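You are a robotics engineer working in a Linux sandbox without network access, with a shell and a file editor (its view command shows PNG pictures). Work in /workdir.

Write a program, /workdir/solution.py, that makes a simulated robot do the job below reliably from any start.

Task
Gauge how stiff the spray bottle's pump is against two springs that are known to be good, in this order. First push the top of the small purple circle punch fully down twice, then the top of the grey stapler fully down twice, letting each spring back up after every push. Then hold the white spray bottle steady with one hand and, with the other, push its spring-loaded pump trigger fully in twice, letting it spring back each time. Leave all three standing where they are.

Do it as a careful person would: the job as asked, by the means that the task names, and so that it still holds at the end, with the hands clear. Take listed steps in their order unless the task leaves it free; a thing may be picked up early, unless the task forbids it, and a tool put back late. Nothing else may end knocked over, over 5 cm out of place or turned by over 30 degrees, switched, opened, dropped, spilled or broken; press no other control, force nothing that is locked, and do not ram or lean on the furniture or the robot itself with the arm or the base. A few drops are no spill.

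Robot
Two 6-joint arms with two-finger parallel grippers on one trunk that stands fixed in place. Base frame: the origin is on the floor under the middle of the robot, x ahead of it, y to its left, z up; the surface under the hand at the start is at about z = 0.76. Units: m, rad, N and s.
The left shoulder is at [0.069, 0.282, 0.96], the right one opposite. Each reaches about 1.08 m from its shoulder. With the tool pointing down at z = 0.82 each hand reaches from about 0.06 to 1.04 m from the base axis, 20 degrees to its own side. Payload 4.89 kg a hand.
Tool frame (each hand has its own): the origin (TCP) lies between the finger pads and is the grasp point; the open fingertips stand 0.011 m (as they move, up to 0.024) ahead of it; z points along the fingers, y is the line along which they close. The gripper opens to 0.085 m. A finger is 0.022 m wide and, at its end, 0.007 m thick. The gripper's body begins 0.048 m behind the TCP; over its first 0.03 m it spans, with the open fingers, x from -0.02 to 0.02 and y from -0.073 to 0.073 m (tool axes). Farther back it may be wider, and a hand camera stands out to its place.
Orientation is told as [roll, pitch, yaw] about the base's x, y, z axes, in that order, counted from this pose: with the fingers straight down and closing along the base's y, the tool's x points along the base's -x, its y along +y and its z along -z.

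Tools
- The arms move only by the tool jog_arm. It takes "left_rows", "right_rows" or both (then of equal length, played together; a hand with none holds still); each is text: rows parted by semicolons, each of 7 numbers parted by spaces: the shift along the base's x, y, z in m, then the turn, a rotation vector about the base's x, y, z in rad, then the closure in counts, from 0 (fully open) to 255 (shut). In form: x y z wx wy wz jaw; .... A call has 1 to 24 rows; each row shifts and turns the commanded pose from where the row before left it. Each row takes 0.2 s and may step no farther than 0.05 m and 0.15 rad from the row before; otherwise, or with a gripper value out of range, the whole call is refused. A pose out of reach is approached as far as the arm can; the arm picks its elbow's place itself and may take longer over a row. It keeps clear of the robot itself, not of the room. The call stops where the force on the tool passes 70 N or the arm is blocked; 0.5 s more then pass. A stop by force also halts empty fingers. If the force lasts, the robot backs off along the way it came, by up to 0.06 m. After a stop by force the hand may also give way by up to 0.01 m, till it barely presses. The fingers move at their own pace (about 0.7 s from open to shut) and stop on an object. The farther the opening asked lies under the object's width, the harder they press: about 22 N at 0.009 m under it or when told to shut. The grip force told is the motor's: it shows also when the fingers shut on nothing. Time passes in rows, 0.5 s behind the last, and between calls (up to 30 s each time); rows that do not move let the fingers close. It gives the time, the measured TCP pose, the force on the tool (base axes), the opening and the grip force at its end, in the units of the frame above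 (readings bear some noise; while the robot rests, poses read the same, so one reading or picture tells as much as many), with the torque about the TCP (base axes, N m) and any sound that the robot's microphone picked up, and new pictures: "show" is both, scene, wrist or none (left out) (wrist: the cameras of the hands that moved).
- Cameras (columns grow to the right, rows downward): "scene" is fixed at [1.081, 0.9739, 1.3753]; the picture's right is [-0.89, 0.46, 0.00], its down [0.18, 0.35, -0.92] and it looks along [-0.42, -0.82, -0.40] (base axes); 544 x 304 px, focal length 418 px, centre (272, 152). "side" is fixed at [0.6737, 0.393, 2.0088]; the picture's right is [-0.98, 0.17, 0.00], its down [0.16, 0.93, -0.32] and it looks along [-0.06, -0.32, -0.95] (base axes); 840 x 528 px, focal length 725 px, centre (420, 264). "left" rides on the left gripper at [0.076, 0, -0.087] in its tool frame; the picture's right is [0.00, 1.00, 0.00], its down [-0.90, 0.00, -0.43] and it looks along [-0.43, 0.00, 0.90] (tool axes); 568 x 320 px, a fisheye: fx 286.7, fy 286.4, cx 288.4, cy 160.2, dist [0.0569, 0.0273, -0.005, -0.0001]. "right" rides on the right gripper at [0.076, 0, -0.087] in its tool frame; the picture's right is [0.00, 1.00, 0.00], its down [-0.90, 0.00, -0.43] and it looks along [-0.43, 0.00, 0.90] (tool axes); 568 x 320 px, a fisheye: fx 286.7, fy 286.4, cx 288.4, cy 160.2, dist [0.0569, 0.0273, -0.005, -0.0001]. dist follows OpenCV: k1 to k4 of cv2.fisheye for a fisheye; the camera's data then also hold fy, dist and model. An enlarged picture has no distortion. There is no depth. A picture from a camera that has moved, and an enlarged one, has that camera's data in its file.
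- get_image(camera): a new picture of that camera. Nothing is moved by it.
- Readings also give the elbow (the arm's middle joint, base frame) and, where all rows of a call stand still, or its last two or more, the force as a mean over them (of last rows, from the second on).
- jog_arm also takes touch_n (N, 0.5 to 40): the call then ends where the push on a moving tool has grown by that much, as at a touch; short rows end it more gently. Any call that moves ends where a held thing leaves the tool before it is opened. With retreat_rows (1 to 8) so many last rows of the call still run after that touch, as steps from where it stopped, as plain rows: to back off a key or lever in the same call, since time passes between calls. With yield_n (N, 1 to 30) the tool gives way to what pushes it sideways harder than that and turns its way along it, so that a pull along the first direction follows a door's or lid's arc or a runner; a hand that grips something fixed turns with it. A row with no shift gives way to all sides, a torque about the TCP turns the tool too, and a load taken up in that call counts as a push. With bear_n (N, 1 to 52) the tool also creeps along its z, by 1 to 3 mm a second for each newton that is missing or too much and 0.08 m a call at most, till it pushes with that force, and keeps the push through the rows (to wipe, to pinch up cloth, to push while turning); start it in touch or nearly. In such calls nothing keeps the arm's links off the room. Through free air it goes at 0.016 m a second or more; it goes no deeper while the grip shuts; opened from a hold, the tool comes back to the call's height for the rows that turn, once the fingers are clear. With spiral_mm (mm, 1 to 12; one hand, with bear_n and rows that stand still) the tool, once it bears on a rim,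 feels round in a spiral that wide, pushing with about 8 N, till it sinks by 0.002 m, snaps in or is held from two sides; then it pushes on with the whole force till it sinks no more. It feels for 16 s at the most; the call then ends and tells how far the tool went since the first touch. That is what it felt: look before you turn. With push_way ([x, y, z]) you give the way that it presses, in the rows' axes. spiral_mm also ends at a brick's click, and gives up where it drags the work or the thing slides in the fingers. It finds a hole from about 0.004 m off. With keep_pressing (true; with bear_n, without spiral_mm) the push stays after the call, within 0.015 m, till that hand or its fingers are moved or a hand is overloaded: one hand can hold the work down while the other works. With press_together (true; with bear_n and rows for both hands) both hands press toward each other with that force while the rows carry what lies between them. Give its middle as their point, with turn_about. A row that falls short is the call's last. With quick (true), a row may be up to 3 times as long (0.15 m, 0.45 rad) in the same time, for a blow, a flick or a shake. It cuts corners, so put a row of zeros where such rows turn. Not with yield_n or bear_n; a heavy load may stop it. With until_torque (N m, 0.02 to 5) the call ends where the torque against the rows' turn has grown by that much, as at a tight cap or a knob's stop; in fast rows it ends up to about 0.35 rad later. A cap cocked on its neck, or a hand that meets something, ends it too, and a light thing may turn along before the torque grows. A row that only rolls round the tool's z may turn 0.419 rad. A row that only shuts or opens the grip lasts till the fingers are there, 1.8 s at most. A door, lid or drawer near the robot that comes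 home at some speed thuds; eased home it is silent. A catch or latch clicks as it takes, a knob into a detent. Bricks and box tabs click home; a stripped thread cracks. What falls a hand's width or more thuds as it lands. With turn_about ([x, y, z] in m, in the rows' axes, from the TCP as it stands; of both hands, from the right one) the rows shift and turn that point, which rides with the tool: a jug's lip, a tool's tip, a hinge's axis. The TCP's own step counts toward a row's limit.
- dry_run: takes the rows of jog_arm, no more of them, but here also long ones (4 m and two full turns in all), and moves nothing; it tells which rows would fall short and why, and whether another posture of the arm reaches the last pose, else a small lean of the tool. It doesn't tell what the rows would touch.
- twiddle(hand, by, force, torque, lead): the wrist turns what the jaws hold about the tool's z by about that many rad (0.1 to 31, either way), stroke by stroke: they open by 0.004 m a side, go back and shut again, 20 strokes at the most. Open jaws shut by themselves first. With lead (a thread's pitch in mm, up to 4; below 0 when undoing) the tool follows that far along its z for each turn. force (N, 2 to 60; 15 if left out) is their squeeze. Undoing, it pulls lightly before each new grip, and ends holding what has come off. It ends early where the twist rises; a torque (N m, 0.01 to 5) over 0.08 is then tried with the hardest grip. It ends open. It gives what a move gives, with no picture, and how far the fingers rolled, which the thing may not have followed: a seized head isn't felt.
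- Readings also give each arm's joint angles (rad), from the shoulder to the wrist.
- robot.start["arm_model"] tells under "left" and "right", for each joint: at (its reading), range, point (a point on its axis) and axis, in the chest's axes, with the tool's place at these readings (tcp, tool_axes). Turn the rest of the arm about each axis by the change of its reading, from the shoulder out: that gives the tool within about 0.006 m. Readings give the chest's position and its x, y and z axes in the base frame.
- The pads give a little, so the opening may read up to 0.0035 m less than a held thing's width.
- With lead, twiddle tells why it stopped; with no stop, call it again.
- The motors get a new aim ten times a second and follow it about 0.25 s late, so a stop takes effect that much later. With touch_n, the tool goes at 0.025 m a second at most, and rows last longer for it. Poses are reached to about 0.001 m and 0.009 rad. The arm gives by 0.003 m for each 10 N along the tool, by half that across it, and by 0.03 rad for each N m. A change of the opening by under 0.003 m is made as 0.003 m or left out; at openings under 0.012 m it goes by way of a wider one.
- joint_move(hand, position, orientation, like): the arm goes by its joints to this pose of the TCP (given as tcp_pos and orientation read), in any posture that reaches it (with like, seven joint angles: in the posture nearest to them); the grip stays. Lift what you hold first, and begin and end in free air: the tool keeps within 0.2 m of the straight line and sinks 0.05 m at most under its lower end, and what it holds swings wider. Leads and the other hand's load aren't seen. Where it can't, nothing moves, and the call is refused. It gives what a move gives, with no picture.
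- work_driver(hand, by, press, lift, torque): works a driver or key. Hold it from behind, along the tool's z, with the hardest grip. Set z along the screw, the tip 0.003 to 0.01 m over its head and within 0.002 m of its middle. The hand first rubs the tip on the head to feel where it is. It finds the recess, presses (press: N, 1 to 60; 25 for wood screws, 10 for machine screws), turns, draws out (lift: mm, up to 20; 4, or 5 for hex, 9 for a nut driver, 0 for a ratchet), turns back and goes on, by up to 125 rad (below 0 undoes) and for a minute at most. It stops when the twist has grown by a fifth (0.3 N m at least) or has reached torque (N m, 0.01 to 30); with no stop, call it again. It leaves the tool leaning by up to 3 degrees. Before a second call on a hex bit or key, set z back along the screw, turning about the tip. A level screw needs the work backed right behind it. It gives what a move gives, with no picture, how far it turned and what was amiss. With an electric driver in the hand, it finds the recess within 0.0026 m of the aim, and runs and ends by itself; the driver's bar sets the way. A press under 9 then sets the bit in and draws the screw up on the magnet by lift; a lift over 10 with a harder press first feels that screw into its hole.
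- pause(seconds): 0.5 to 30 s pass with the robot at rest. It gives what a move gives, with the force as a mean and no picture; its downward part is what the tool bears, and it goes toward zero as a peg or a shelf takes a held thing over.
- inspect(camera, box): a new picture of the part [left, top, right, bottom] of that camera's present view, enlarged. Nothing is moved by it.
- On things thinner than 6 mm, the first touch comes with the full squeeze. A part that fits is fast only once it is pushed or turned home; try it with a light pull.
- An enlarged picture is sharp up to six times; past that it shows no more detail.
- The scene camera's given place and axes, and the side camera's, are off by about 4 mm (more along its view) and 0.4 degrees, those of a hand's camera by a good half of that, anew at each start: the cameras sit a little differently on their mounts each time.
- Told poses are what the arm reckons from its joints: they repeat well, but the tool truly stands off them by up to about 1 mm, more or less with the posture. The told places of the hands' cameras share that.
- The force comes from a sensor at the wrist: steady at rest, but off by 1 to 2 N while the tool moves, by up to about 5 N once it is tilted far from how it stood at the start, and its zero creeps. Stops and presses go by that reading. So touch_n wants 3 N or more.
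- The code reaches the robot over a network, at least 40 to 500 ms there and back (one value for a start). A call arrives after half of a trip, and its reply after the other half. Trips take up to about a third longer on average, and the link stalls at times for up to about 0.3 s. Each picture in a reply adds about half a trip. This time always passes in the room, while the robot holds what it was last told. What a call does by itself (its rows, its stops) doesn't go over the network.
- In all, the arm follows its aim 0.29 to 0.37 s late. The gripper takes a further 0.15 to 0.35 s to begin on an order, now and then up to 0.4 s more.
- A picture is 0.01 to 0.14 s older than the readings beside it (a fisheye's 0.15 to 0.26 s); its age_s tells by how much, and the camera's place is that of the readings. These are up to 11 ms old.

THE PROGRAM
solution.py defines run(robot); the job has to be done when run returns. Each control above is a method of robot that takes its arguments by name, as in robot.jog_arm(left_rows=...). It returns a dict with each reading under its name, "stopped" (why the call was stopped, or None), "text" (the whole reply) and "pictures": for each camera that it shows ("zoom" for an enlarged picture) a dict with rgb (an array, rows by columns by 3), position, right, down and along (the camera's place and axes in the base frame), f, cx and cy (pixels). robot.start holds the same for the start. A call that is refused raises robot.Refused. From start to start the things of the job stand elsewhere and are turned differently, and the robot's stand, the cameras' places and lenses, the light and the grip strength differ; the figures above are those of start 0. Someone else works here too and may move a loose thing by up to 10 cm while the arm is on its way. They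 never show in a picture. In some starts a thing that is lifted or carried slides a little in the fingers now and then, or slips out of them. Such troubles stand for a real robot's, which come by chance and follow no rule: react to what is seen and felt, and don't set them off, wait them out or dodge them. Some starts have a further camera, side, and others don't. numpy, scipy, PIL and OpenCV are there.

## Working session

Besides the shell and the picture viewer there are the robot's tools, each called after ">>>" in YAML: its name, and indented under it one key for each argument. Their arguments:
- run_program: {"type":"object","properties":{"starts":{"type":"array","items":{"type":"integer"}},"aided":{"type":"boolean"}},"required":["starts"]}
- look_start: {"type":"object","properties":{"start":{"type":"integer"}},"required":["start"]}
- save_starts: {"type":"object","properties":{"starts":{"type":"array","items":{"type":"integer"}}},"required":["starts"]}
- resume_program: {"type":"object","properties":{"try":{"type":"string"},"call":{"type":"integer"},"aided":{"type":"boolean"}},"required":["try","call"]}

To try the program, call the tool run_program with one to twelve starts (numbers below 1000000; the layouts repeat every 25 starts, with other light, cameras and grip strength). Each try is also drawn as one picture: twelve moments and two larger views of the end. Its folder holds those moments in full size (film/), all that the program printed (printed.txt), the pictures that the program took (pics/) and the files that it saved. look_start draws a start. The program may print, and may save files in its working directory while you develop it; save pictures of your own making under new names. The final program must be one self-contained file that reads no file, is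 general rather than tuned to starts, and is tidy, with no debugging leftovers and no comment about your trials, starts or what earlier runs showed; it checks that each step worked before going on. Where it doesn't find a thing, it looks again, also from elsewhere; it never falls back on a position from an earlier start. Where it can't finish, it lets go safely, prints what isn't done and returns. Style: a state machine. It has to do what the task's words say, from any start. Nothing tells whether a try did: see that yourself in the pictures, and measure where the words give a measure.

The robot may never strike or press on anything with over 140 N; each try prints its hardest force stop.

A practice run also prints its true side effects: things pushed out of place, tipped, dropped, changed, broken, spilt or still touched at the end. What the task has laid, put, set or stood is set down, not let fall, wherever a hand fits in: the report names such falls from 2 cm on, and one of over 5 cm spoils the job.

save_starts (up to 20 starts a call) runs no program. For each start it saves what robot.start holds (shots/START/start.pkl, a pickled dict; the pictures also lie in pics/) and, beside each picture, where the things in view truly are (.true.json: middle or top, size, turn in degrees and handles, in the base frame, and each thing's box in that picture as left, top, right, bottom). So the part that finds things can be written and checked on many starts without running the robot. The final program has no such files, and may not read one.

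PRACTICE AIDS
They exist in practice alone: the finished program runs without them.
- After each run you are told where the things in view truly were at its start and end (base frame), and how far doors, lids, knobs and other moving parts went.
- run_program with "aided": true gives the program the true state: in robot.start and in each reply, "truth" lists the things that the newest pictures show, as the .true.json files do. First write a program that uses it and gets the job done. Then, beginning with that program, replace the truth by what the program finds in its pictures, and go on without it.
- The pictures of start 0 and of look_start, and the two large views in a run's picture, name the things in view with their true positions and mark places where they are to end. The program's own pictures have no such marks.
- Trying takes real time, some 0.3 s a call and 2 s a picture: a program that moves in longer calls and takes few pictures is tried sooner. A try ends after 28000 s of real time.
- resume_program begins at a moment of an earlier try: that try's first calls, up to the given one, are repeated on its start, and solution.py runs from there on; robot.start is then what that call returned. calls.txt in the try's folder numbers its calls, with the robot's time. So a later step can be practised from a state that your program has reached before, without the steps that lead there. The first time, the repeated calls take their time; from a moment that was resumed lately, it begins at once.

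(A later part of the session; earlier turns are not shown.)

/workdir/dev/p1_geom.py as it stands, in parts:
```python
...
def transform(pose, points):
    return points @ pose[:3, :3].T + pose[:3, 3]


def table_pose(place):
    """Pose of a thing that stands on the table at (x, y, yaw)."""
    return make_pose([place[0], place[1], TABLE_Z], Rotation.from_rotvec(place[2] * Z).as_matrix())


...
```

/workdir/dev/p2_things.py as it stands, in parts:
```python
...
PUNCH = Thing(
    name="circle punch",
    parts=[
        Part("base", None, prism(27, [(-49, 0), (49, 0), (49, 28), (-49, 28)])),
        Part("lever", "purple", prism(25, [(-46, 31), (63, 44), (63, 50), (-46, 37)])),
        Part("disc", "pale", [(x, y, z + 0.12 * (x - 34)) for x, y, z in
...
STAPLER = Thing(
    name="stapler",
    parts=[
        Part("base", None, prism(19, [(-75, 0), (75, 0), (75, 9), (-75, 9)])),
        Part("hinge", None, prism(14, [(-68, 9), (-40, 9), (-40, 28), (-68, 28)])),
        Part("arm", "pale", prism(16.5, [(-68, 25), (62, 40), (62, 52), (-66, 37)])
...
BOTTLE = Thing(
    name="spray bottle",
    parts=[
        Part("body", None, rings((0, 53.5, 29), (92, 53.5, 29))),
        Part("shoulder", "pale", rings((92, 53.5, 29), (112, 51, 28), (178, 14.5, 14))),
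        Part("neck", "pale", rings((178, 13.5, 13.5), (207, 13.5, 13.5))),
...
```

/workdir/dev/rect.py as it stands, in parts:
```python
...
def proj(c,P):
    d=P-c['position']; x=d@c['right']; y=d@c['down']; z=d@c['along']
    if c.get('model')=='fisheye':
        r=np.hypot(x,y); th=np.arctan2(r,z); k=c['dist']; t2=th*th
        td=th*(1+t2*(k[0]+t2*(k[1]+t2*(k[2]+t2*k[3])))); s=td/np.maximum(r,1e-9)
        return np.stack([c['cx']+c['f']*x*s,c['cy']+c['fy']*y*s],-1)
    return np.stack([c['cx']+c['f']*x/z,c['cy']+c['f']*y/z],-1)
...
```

```bash
cd /workdir/dev; cat p7_job.py; cat tr.py rect.py; nproc; free -g
```

```text
# ---------------------------------------------------------------------------- the job

PUSHES_WANTED = 2
SETBACKS_ALLOWED = 10

# Where the hands look down from: (x, y, z, heading) for the left hand and for the right one.
LOOKOUTS = (((0.56, 0.20, 1.28, 0), (0.56, -0.28, 1.28, 0)),
            ((0.64, 0.08, 1.22, 20), (0.64, -0.44, 1.22, -20)),
            ((0.46, 0.32, 1.30, -20), (0.46, -0.12, 1.30, 20)))
# Where an idle hand waits, from near to far; the left hand's places are mirrored.
WAITING_PLACES = ((0.52, -0.42, 1.30, 0), (0.45, -0.62, 1.32, 0), (0.30, -0.78, 1.32, -30))


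class Moved(Trouble):
    """A thing is no longer where it was seen."""


def overhead_pose(x, y, z, heading):
    return make_pose([x, y, z], tool_axes(heading, 90))


class Job:
    """The state machine. Each state is a method that does one step and returns the next state."""

    def __init__(self, robot):
        self.rig = Rig(robot)
        self.arms = self.rig.arms
        self.places = {}                                # thing: (x, y, yaw)
        self.pushes = {thing: [] for thing in THINGS}
        self.way_out = {hand: [] for hand in HANDS}     # poses that a hand came in by
        self.holder = None
        self.trigger_stance = None
        self.bottle_home = None                         # set while the bottle stands elsewhere
        self.setbacks = 0
        self.checked = False

    def run(self):
        state = self.lift_hands
        while state:
            try:
                DBG('STATE',state.__name__,self.rig.readings['clock'])
                state = state()
            except (Trouble, self.rig.robot.Refused) as trouble:
                print(f"{state.__name__}: {trouble}")
                self.setbacks += 1
                if state == self.give_up:
                    state = None
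                else:
                    state = self.recover if self.setbacks <= SETBACKS_ALLOWED else self.give_up
        self.report()

    # States

    def lift_hands(self):
        """Go straight up, over the height of the bottle."""
        for hand in HANDS:
            pose = self.rig.pose(hand)
            self.rig.glide(hand, shifted(pose, max(1.16 - pose[2, 3], 0) * Z))
        return self.survey

    def survey(self):
        self.find_things()
        return self.choose_step

    def choose_step(self):
        for thing, state in ((PUNCH, self.push_punch), (STAPLER, self.push_stapler),
                             (BOTTLE, self.hold_bottle)):
            if len(self.pushes[thing]) < PUSHES_WANTED:
                return state
        return self.final_check if self.bottle_home is None else self.put_bottle_back

    def push_punch(self):
        self.push_from_above(PUNCH)
        return self.choose_step

    def push_stapler(self):
        self.push_from_above(STAPLER)
        return self.choose_step

    def hold_bottle(self):
        pair = plan_pumping(self.arms, self.places[BOTTLE])
        if pair is None:
            return self.fetch_bottle
        hold, self.trigger_stance = pair
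        DBG('hold',hold,'push',self.trigger_stance)
        self.grip_bottle(hold)
        return self.push_trigger

    def push_trigger(self):
        stance = self.trigger_stance
        away, ready, _ = table_pose(self.places[BOTTLE]) @ stance.poses
        self.rig.set_opening(stance.hand, SHUT)
        self.rig.travel(stance.hand, away, self.places[BOTTLE])
        self.advance(stance.hand, ready)
        self.push_repeatedly(BOTTLE, stance)
        return self.let_go

    def let_go(self):
        self.withdraw()
        return self.choose_step

    def fetch_bottle(self):
        """Bring a bottle that one hand cannot reach just far enough in."""
        place = plan_nearer_place(self.arms, self.places)
        self.carry_bottle(place)
        return self.survey

    def put_bottle_back(self):
        self.carry_bottle(self.bottle_home)
        self.bottle_home = None
        return self.choose_step

    def final_check(self):
        """With both hands clear, see that all three things stand upright."""
        self.find_things()
        self.checked = True
        return None

    def recover(self):
        self.withdraw()
        return self.survey

    def give_up(self):
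        self.withdraw()
        self.go_to_lookout(LOOKOUTS[0])
        return None

    # Looking

    def go_to_lookout(self, lookout):
        bottle = self.places.get(BOTTLE, np.array([2.0, 0.0, 0.0]))
        goals = {hand: overhead_pose(*spot) for hand, spot in zip(HANDS, lookout)}

        def room_at_goal(hand):
            balls = self.arms[hand].balls(self.arms[hand].inverse(goals[hand]), OPEN)
            return ball_gaps(*balls, *self.rig.balls(OTHER[hand]))[0]

        for hand in sorted(HANDS, key=room_at_goal, reverse=True):
            self.rig.travel(hand, goals[hand], bottle)
            self.rig.set_opening(hand, OPEN)

    #EYES

    # Moving in and out

    def make_room(self, stance):
        """Take the idle hand out of the working arm's way."""
        idle = OTHER[stance.hand]
        working = self.arms[stance.hand].balls(stance.joints, stance.opening)
        arm, here = self.arms[idle], self.rig.pose(idle)
        waits = [overhead_pose(x, -arm.side * y, z, -arm.side * heading)
                 for x, y, z, heading in WAITING_PLACES]
        for pose in ([here] if here[2, 3] > 1.2 else []) + waits:
            centres, radii = arm.balls(arm.inverse(pose), OPEN)
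            if ball_gaps(*working, centres[0], radii).min() > 0.09:
                break
        if pose is not here:
            self.rig.travel(idle, pose, self.places[BOTTLE])

    def advance(self, hand, target, careful=True):
        """A straight move towards a thing, noted so that the hand can go back the same way."""
        self.way_out[hand].append(self.rig.pose(hand))
        self.rig.glide(hand, target, **({"pace": 0.005, "touch_n": 8} if careful else {}))

    def approach(self, thing, stance):
        """Go through a stance's first three poses, and look again before each further move."""
        hand = stance.hand
        self.make_room(stance)
        self.rig.set_opening(hand, stance.opening)
        self.rig.travel(hand, table_pose(self.places[thing]) @ stance.poses[0], self.places[BOTTLE])
        for stage in (1, 2):
            self.look_again(thing, hand)
            target = table_pose(self.places[thing]) @ stance.poses[stage]
            self.advance(hand, target, careful=stage == 2)

    def withdraw(self):
        """Back both hands out the way they came; a holding hand lets go last."""
        for hand in sorted(HANDS, key=lambda each: each == self.holder):
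            if hand == self.holder:
                self.rig.set_opening(hand, OPEN)
                if self.rig.width(hand) < 0.07:
                    self.rig.rest()
                self.holder = None
            while self.way_out[hand]:
                self.rig.glide(hand, self.way_out[hand].pop(), pace=0.015)

    # Working

    def push_from_above(self, thing):
        stance = plan_top_push(self.arms, thing, self.places[thing], self.places[BOTTLE])
        DBG('top',stance)
        self.approach(thing, stance)
        self.push_repeatedly(thing, stance)
        self.withdraw()

    def push_repeatedly(self, thing, stance):
        way = table_pose(self.places[thing])[:3, :3] @ thing.push_way
        reach = np.linalg.norm(stance.poses[-1, :3, 3] - stance.poses[-2, :3, 3]) + 0.009
        while len(self.pushes[thing]) < PUSHES_WANTED:
            push, released = push_spring(self.rig, stance.hand, way, reach, thing.stroke, self.holder)
            if push is None:
                raise Trouble(f"the {thing.name} did not give and stop as a spring does")
            self.pushes[thing].append(push)
            if not released:
                raise Trouble(f"the fingers did not come off the {thing.name}")

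    def grip_bottle(self, stance):
        hand = stance.hand
        self.approach(BOTTLE, stance)
        self.look_again(BOTTLE, hand)
        self.holder = hand
        self.rig.set_opening(hand, SHUT)
        self.rig.rest()
        DBG('grip',self.rig.width(hand),self.rig.readings[hand+'_finger_force'],self.rig.force(hand))
        if abs(self.rig.width(hand) - HEAD_WIDTH) > 0.005:
            raise Trouble("the fingers did not close on the bottle's head")
        # The jaws have centred and squared the head, so they now tell where it is sideways.
        seen = self.places[BOTTLE]
        held = self.rig.pose(hand) @ np.linalg.inv(stance.poses[-1])
        yaw = np.arctan2(-held[0, 1], held[1, 1])
        across = np.array([-np.sin(yaw), np.cos(yaw)])
        offset = (self.rig.pose(hand)[:2, 3] - seen[:2]) @ across
        self.places[BOTTLE] = np.r_[seen[:2] + offset * across, yaw]

    def carry_bottle(self, place):
        """Lift the bottle a little, move it to a place and set it down there."""
        stance = plan_carry(self.arms, self.places[BOTTLE], place)
        if stance is None:
            raise Trouble("no hand can carry the spray bottle")
        hand = stance.hand
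        self.grip_bottle(stance)
        if self.bottle_home is None:
            self.bottle_home = self.places[BOTTLE]
        start = self.rig.pose(hand)
        move = table_pose(place) @ np.linalg.inv(table_pose(self.places[BOTTLE]))
        try:
            self.rig.glide(hand, shifted(start, 0.006 * Z), pace=0.003)
            self.rig.glide(hand, shifted(move @ start, 0.006 * Z), pace=0.008)
        finally:
            here = self.rig.pose(hand)
            drop = here[2, 3] - start[2, 3]
            self.rig.jog({hand: np.tile(np.r_[-drop / 6 * Z, 0, 0, 0], (6, 1))}, touch_n=8)
            moved = self.rig.pose(hand) @ np.linalg.inv(start)
            self.way_out[hand] = [moved @ pose for pose in self.way_out[hand]]
        self.places[BOTTLE] = place
        self.withdraw()

    def report(self):
        for thing in THINGS:
            pushes = self.pushes[thing]
            if pushes:
                travel, force, stiffness = np.mean(
                    [(push.travel, push.end_force, push.stiffness) for push in pushes], axis=0)
                print(f"{thing.name}: {len(pushes)} full pushes of {1000 * travel:.0f} mm, "
                      f"{force:.1f} N when fully in, {stiffness / 1000:.2f} N/mm")
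            if len(pushes) < PUSHES_WANTED:
                print(f"Not done: {PUSHES_WANTED - len(pushes)} of the {thing.name}'s pushes.")
        if self.bottle_home is not None:
            print("Not done: the spray bottle is not back in its place.")
        if not self.checked:
            print("Not done: the last check that all three things stand upright.")


def run(robot):
    Job(robot).run()
import json,glob,pickle,numpy as np
def truth(s):
    T={}
    for f in glob.glob(f'/workdir/shots/{s}/pics/*.true.json'):
        for t in json.load(open(f))['things']:
            T[t['name']]=t
    return T
def start(s): return pickle.load(open(f'/workdir/shots/{s}/start.pkl','rb'))
import pickle,cv2,numpy as np
def proj(c,P):
    d=P-c['position']; x=d@c['right']; y=d@c['down']; z=d@c['along']
    if c.get('model')=='fisheye':
        r=np.hypot(x,y); th=np.arctan2(r,z); k=c['dist']; t2=th*th
        td=th*(1+t2*(k[0]+t2*(k[1]+t2*(k[2]+t2*k[3])))); s=td/np.maximum(r,1e-9)
        return np.stack([c['cx']+c['f']*x*s,c['cy']+c['fy']*y*s],-1)
    return np.stack([c['cx']+c['f']*x/z,c['cy']+c['f']*y/z],-1)
def rect(c,O,a,b,ra,rb,s=4000,grid=0.01):
    A,B=np.meshgrid(np.arange(ra[0],ra[1],1/s),np.arange(rb[1],rb[0],-1/s))
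    uv=proj(c,np.array(O)+A[...,None]*np.array(a)+B[...,None]*np.array(b)).astype(np.float32)
    im=cv2.remap(c['rgb'],uv[...,0]-.5,uv[...,1]-.5,cv2.INTER_CUBIC)
    ov=im.copy()
    for g in np.arange(np.ceil(ra[0]/grid)*grid,ra[1],grid):
        x=int(round((g-ra[0])*s)); cv2.line(ov,(x,0),(x,im.shape[0]),(0,255,255),1); cv2.putText(im,'%d'%round(g*1000),(x-8,10),0,0.35,(255,255,0),1)
    for g in np.arange(np.ceil(rb[0]/grid)*grid,rb[1],grid):
        y=int(round((rb[1]-g)*s)); cv2.line(ov,(0,y),(im.shape[1],y),(0,255,255),1); cv2.putText(im,'%d'%round(g*1000),(0,y),0,0.35,(255,255,0),1)
    return cv2.addWeighted(im,0.75,ov,0.25,0)
def L(d,n): 
    p=pickle.load(open(d+n+'.pkl','rb'))['pictures']; return list(p.values())[0]
2
               total        used        free      shared  buff/cache   available
Mem:               3           0           3           0           0           3
Swap:              0           0           0
```

```bash
cd /workdir/dev; cat > recs.py <<'E'
import glob,pickle,numpy as np
DIRS=sorted(glob.glob('/workdir/runs/007_*')+glob.glob('/workdir/runs/008_*'))
def recs(d): return [pickle.load(open(f,'rb')) for f in sorted(glob.glob(d+'/rec*.pkl'))]
E
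python3 - <<'E'
from recs import *
import cv2
print(DIRS)
for r in recs(DIRS[0]): print(r['tag'],r['hand'],r['picture']['rgb'].shape,[k for k in r['picture'] if k!='rgb'])
rows=[]
for d in DIRS[:5]:
    R=recs(d); rows.append(np.hstack([R[0]['picture']['rgb'],R[1]['picture']['rgb']]))
cv2.imwrite('v.png',np.vstack(rows)[...,::-1])
rows=[]
for d in DIRS[5:]:
    R=recs(d); rows.append(np.hstack([R[0]['picture']['rgb'],R[1]['picture']['rgb']]))
cv2.imwrite('v2.png',np.vstack(rows)[...,::-1])
E
```

```text
['/workdir/runs/007_start4', '/workdir/runs/008_start102', '/workdir/runs/008_start112', '/workdir/runs/008_start114', '/workdir/runs/008_start119', '/workdir/runs/008_start121', '/workdir/runs/008_start122', '/workdir/runs/008_start15', '/workdir/runs/008_start16']
wide left (320, 568, 3) ['position', 'right', 'down', 'along', 'f', 'cx', 'cy', 'fy', 'dist', 'model', 'age_s']
wide right (320, 568, 3) ['position', 'right', 'down', 'along', 'f', 'cx', 'cy', 'fy', 'dist', 'model', 'age_s']
zoom circle punch left (568, 568, 3) ['position', 'right', 'down', 'along', 'f', 'cx', 'cy', 'age_s']
zoom circle punch right (568, 568, 3) ['position', 'right', 'down', 'along', 'f', 'cx', 'cy', 'age_s']
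zoom stapler left (568, 568, 3) ['position', 'right', 'down', 'along', 'f', 'cx', 'cy', 'age_s']
zoom stapler right (568, 568, 3) ['position', 'right', 'down', 'along', 'f', 'cx', 'cy', 'age_s']
zoom spray bottle left (568, 568, 3) ['position', 'right', 'down', 'along', 'f', 'cx', 'cy', 'age_s']
zoom spray bottle right (568, 568, 3) ['position', 'right', 'down', 'along', 'f', 'cx', 'cy', 'age_s']
near circle punch left (320, 568, 3) ['position', 'right', 'down', 'along', 'f', 'cx', 'cy', 'fy', 'dist', 'model', 'age_s']
idle circle punch right (320, 568, 3) ['position', 'right', 'down', 'along', 'f', 'cx', 'cy', 'fy', 'dist', 'model', 'age_s']
near circle punch left (320, 568, 3) ['position', 'right', 'down', 'along', 'f', 'cx', 'cy', 'fy', 'dist', 'model', 'age_s']
idle circle punch right (320, 568, 3) ['position', 'right', 'down', 'along', 'f', 'cx', 'cy', 'fy', 'dist', 'model', 'age_s']
near stapler left (320, 568, 3) ['position', 'right', 'down', 'along', 'f', 'cx', 'cy', 'fy', 'dist', 'model', 'age_s']
idle stapler right (320, 568, 3) ['position', 'right', 'down', 'along', 'f', 'cx', 'cy', 'fy', 'dist', 'model', 'age_s']
near stapler left (320, 568, 3) ['position', 'right', 'down', 'along', 'f', 'cx', 'cy', 'fy', 'dist', 'model', 'age_s']
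idle stapler right (320, 568, 3) ['position', 'right', 'down', 'along', 'f', 'cx', 'cy', 'fy', 'dist', 'model', 'age_s']
near spray bottle right (320, 568, 3) ['position', 'right', 'down', 'along', 'f', 'cx', 'cy', 'fy', 'dist', 'model', 'age_s']
idle spray bottle left (320, 568, 3) ['position', 'right', 'down', 'along', 'f', 'cx', 'cy', 'fy', 'dist', 'model', 'age_s']
near spray bottle right (320, 568, 3) ['position', 'right', 'down', 'along', 'f', 'cx', 'cy', 'fy', 'dist', 'model', 'age_s']
idle spray bottle left (320, 568, 3) ['position', 'right', 'down', 'along', 'f', 'cx', 'cy', 'fy', 'dist', 'model', 'age_s']
near spray bottle right (320, 568, 3) ['position', 'right', 'down', 'along', 'f', 'cx', 'cy', 'fy', 'dist', 'model', 'age_s']
idle spray bottle left (320, 568, 3) ['position', 'right', 'down', 'along', 'f', 'cx', 'cy', 'fy', 'dist', 'model', 'age_s']
```

View /workdir/dev/v.png

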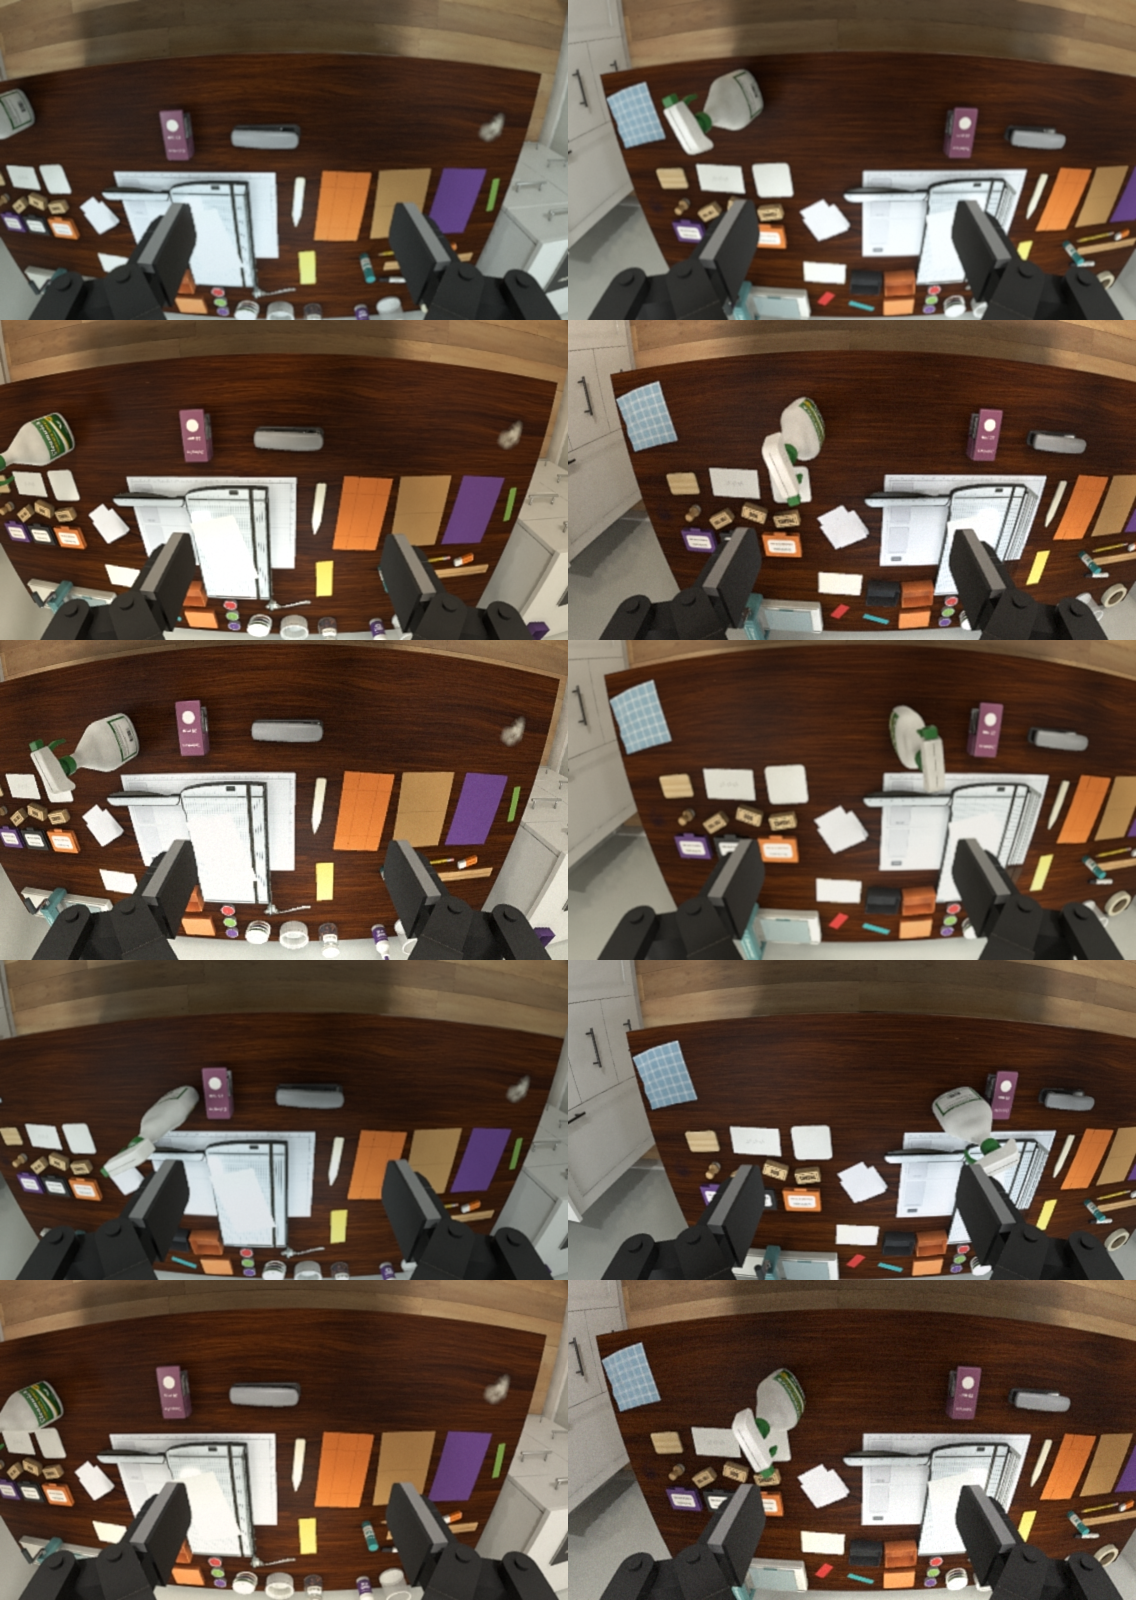

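View /workdir/dev/v2.png

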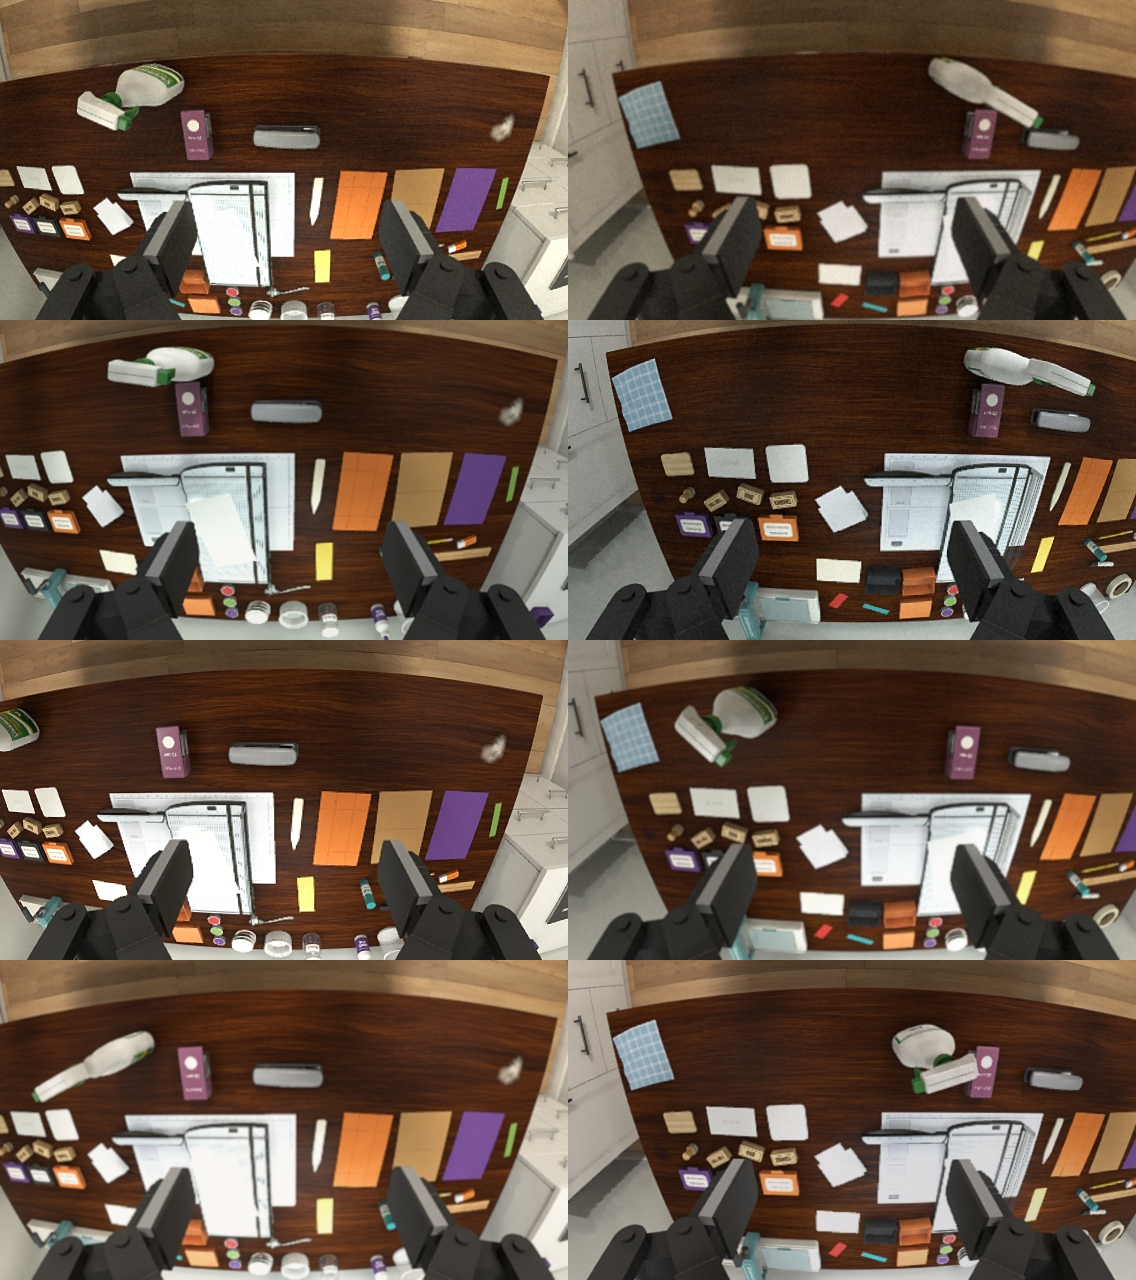

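```bash
cd /workdir/dev; cat > ov.py <<'E'
from recs import *
from rect import proj
exec(open('p1_geom.py').read()); exec(open('p2_things.py').read())
def overlay(pic,thing,place,size=380,draw=True,pad=0.25):
    T=table_pose(place); uv=proj(pic,transform(T,thing.corners))
    c=(uv.min(0)+uv.max(0))/2; h=(uv.max(0)-uv.min(0)).max()*(0.5+pad/2); s=size/2/h
    M=np.array([[s,0,size/2-s*(c[0]-.5)-.5],[0,s,size/2-s*(c[1]-.5)-.5]])
    im=cv2.warpAffine(pic['rgb'],M,(size,size),flags=cv2.INTER_CUBIC)
    if draw:
      for p in thing.parts:
        P=p.corners; P=np.vstack([P]+[(P[:,None]*t+P[None]*(1-t)).reshape(-1,3) for t in (.25,.5)])
        q=(proj(pic,transform(T,P))-c)*s+size/2-.5
        col={'purple':(255,0,255),'pale':(0,255,255),'green':(0,255,0),None:(255,255,0)}.get(p.colour,(255,0,0))
        cv2.polylines(im,[cv2.convexHull((q*16).astype(np.int32))],True,col,1,cv2.LINE_AA,4)
    return im
def grid(ims,n):
    ims=list(ims); ims+=[np.zeros_like(ims[0])]*(-len(ims)%n)
    return np.vstack([np.hstack(ims[i:i+n]) for i in range(0,len(ims),n)])
def save(im,f='v.png'): cv2.imwrite(f,im[...,::-1])
E
python3 - <<'E'
exec(open('ov.py').read())
for th,f in ((PUNCH,'v.png'),(STAPLER,'v2.png')):
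    ims=[]
    for d in [DIRS[0],DIRS[2],DIRS[8]]:
        for r in recs(d):
            if r['tag'] in('zoom '+th.name,'near '+th.name): ims.append(overlay(r['picture'],th,r['places'][th.name]))
    save(grid(ims,4),f)
E
```

```text
(no output)
```

View /workdir/dev/v.png

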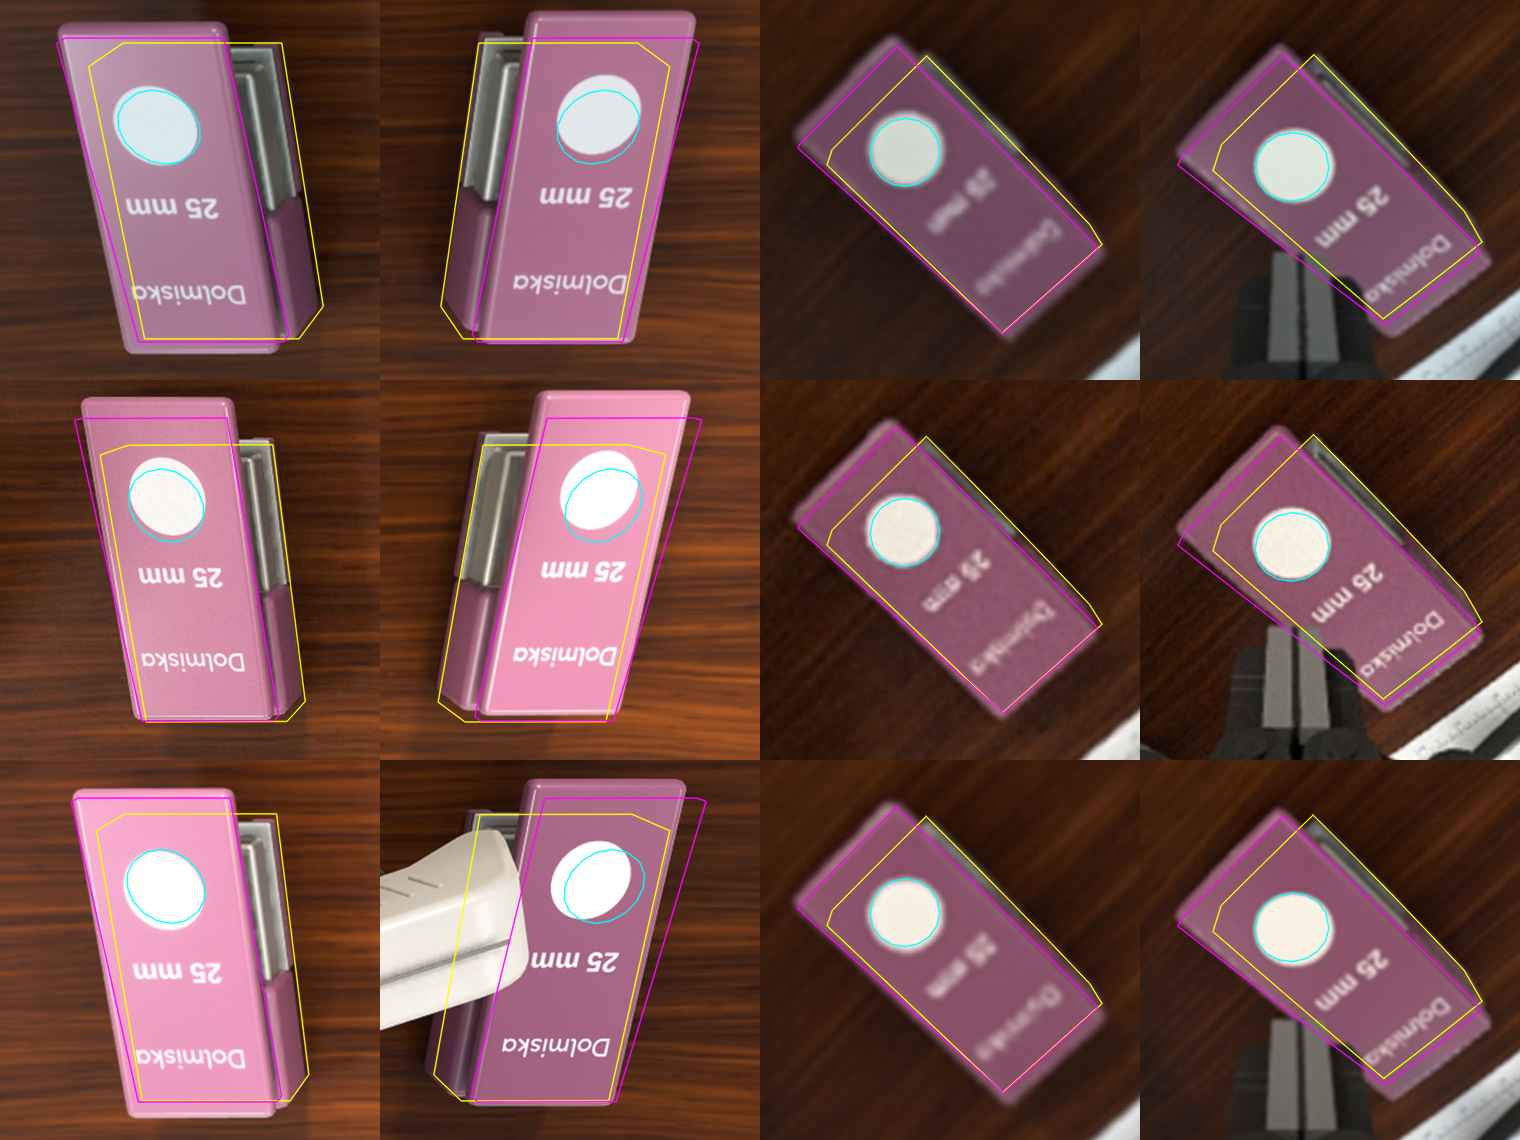

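View /workdir/dev/v2.png

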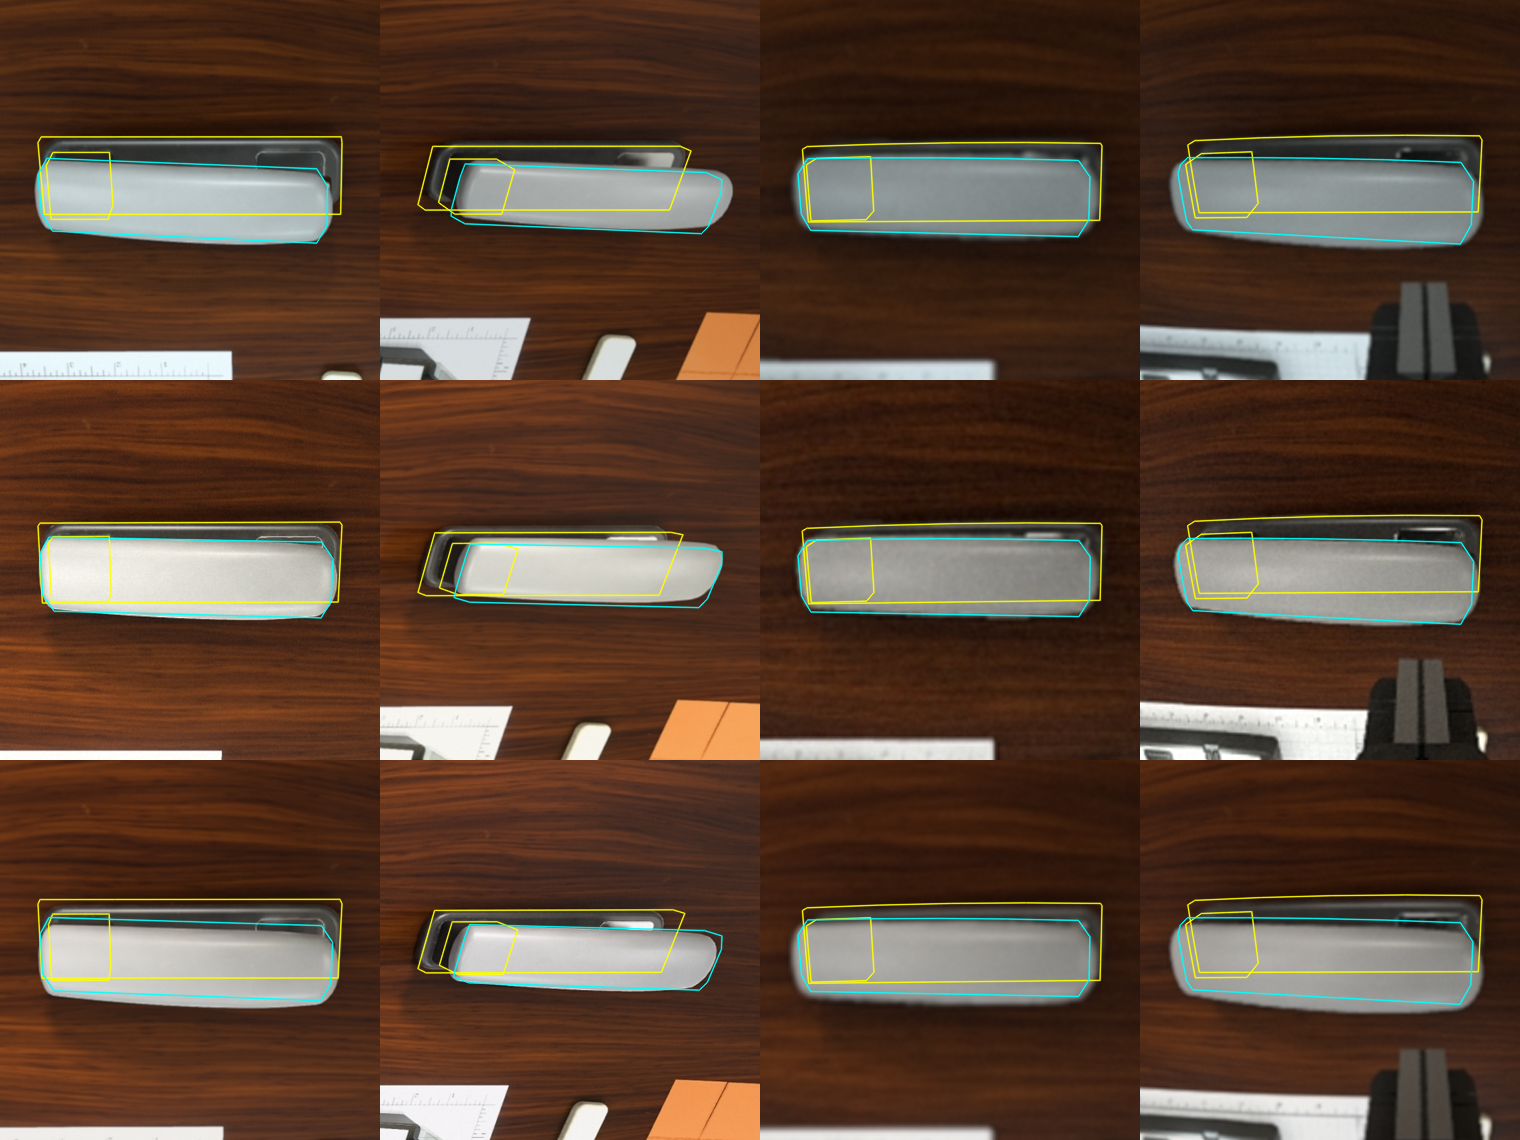

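```bash
cd /workdir/dev; python3 - <<'E'
exec(open('ov.py').read())
th=BOTTLE
for ds,f in ((DIRS[:4],'v.png'),(DIRS[4:8],'v2.png')):
    ims=[]
    for d in ds:
        for r in recs(d):
            if r['tag'] in('zoom '+th.name,'near '+th.name): ims.append(overlay(r['picture'],th,r['places'][th.name],size=320,pad=0.1))
    save(grid(ims,5),f)
E
```

```text
(no output)
```

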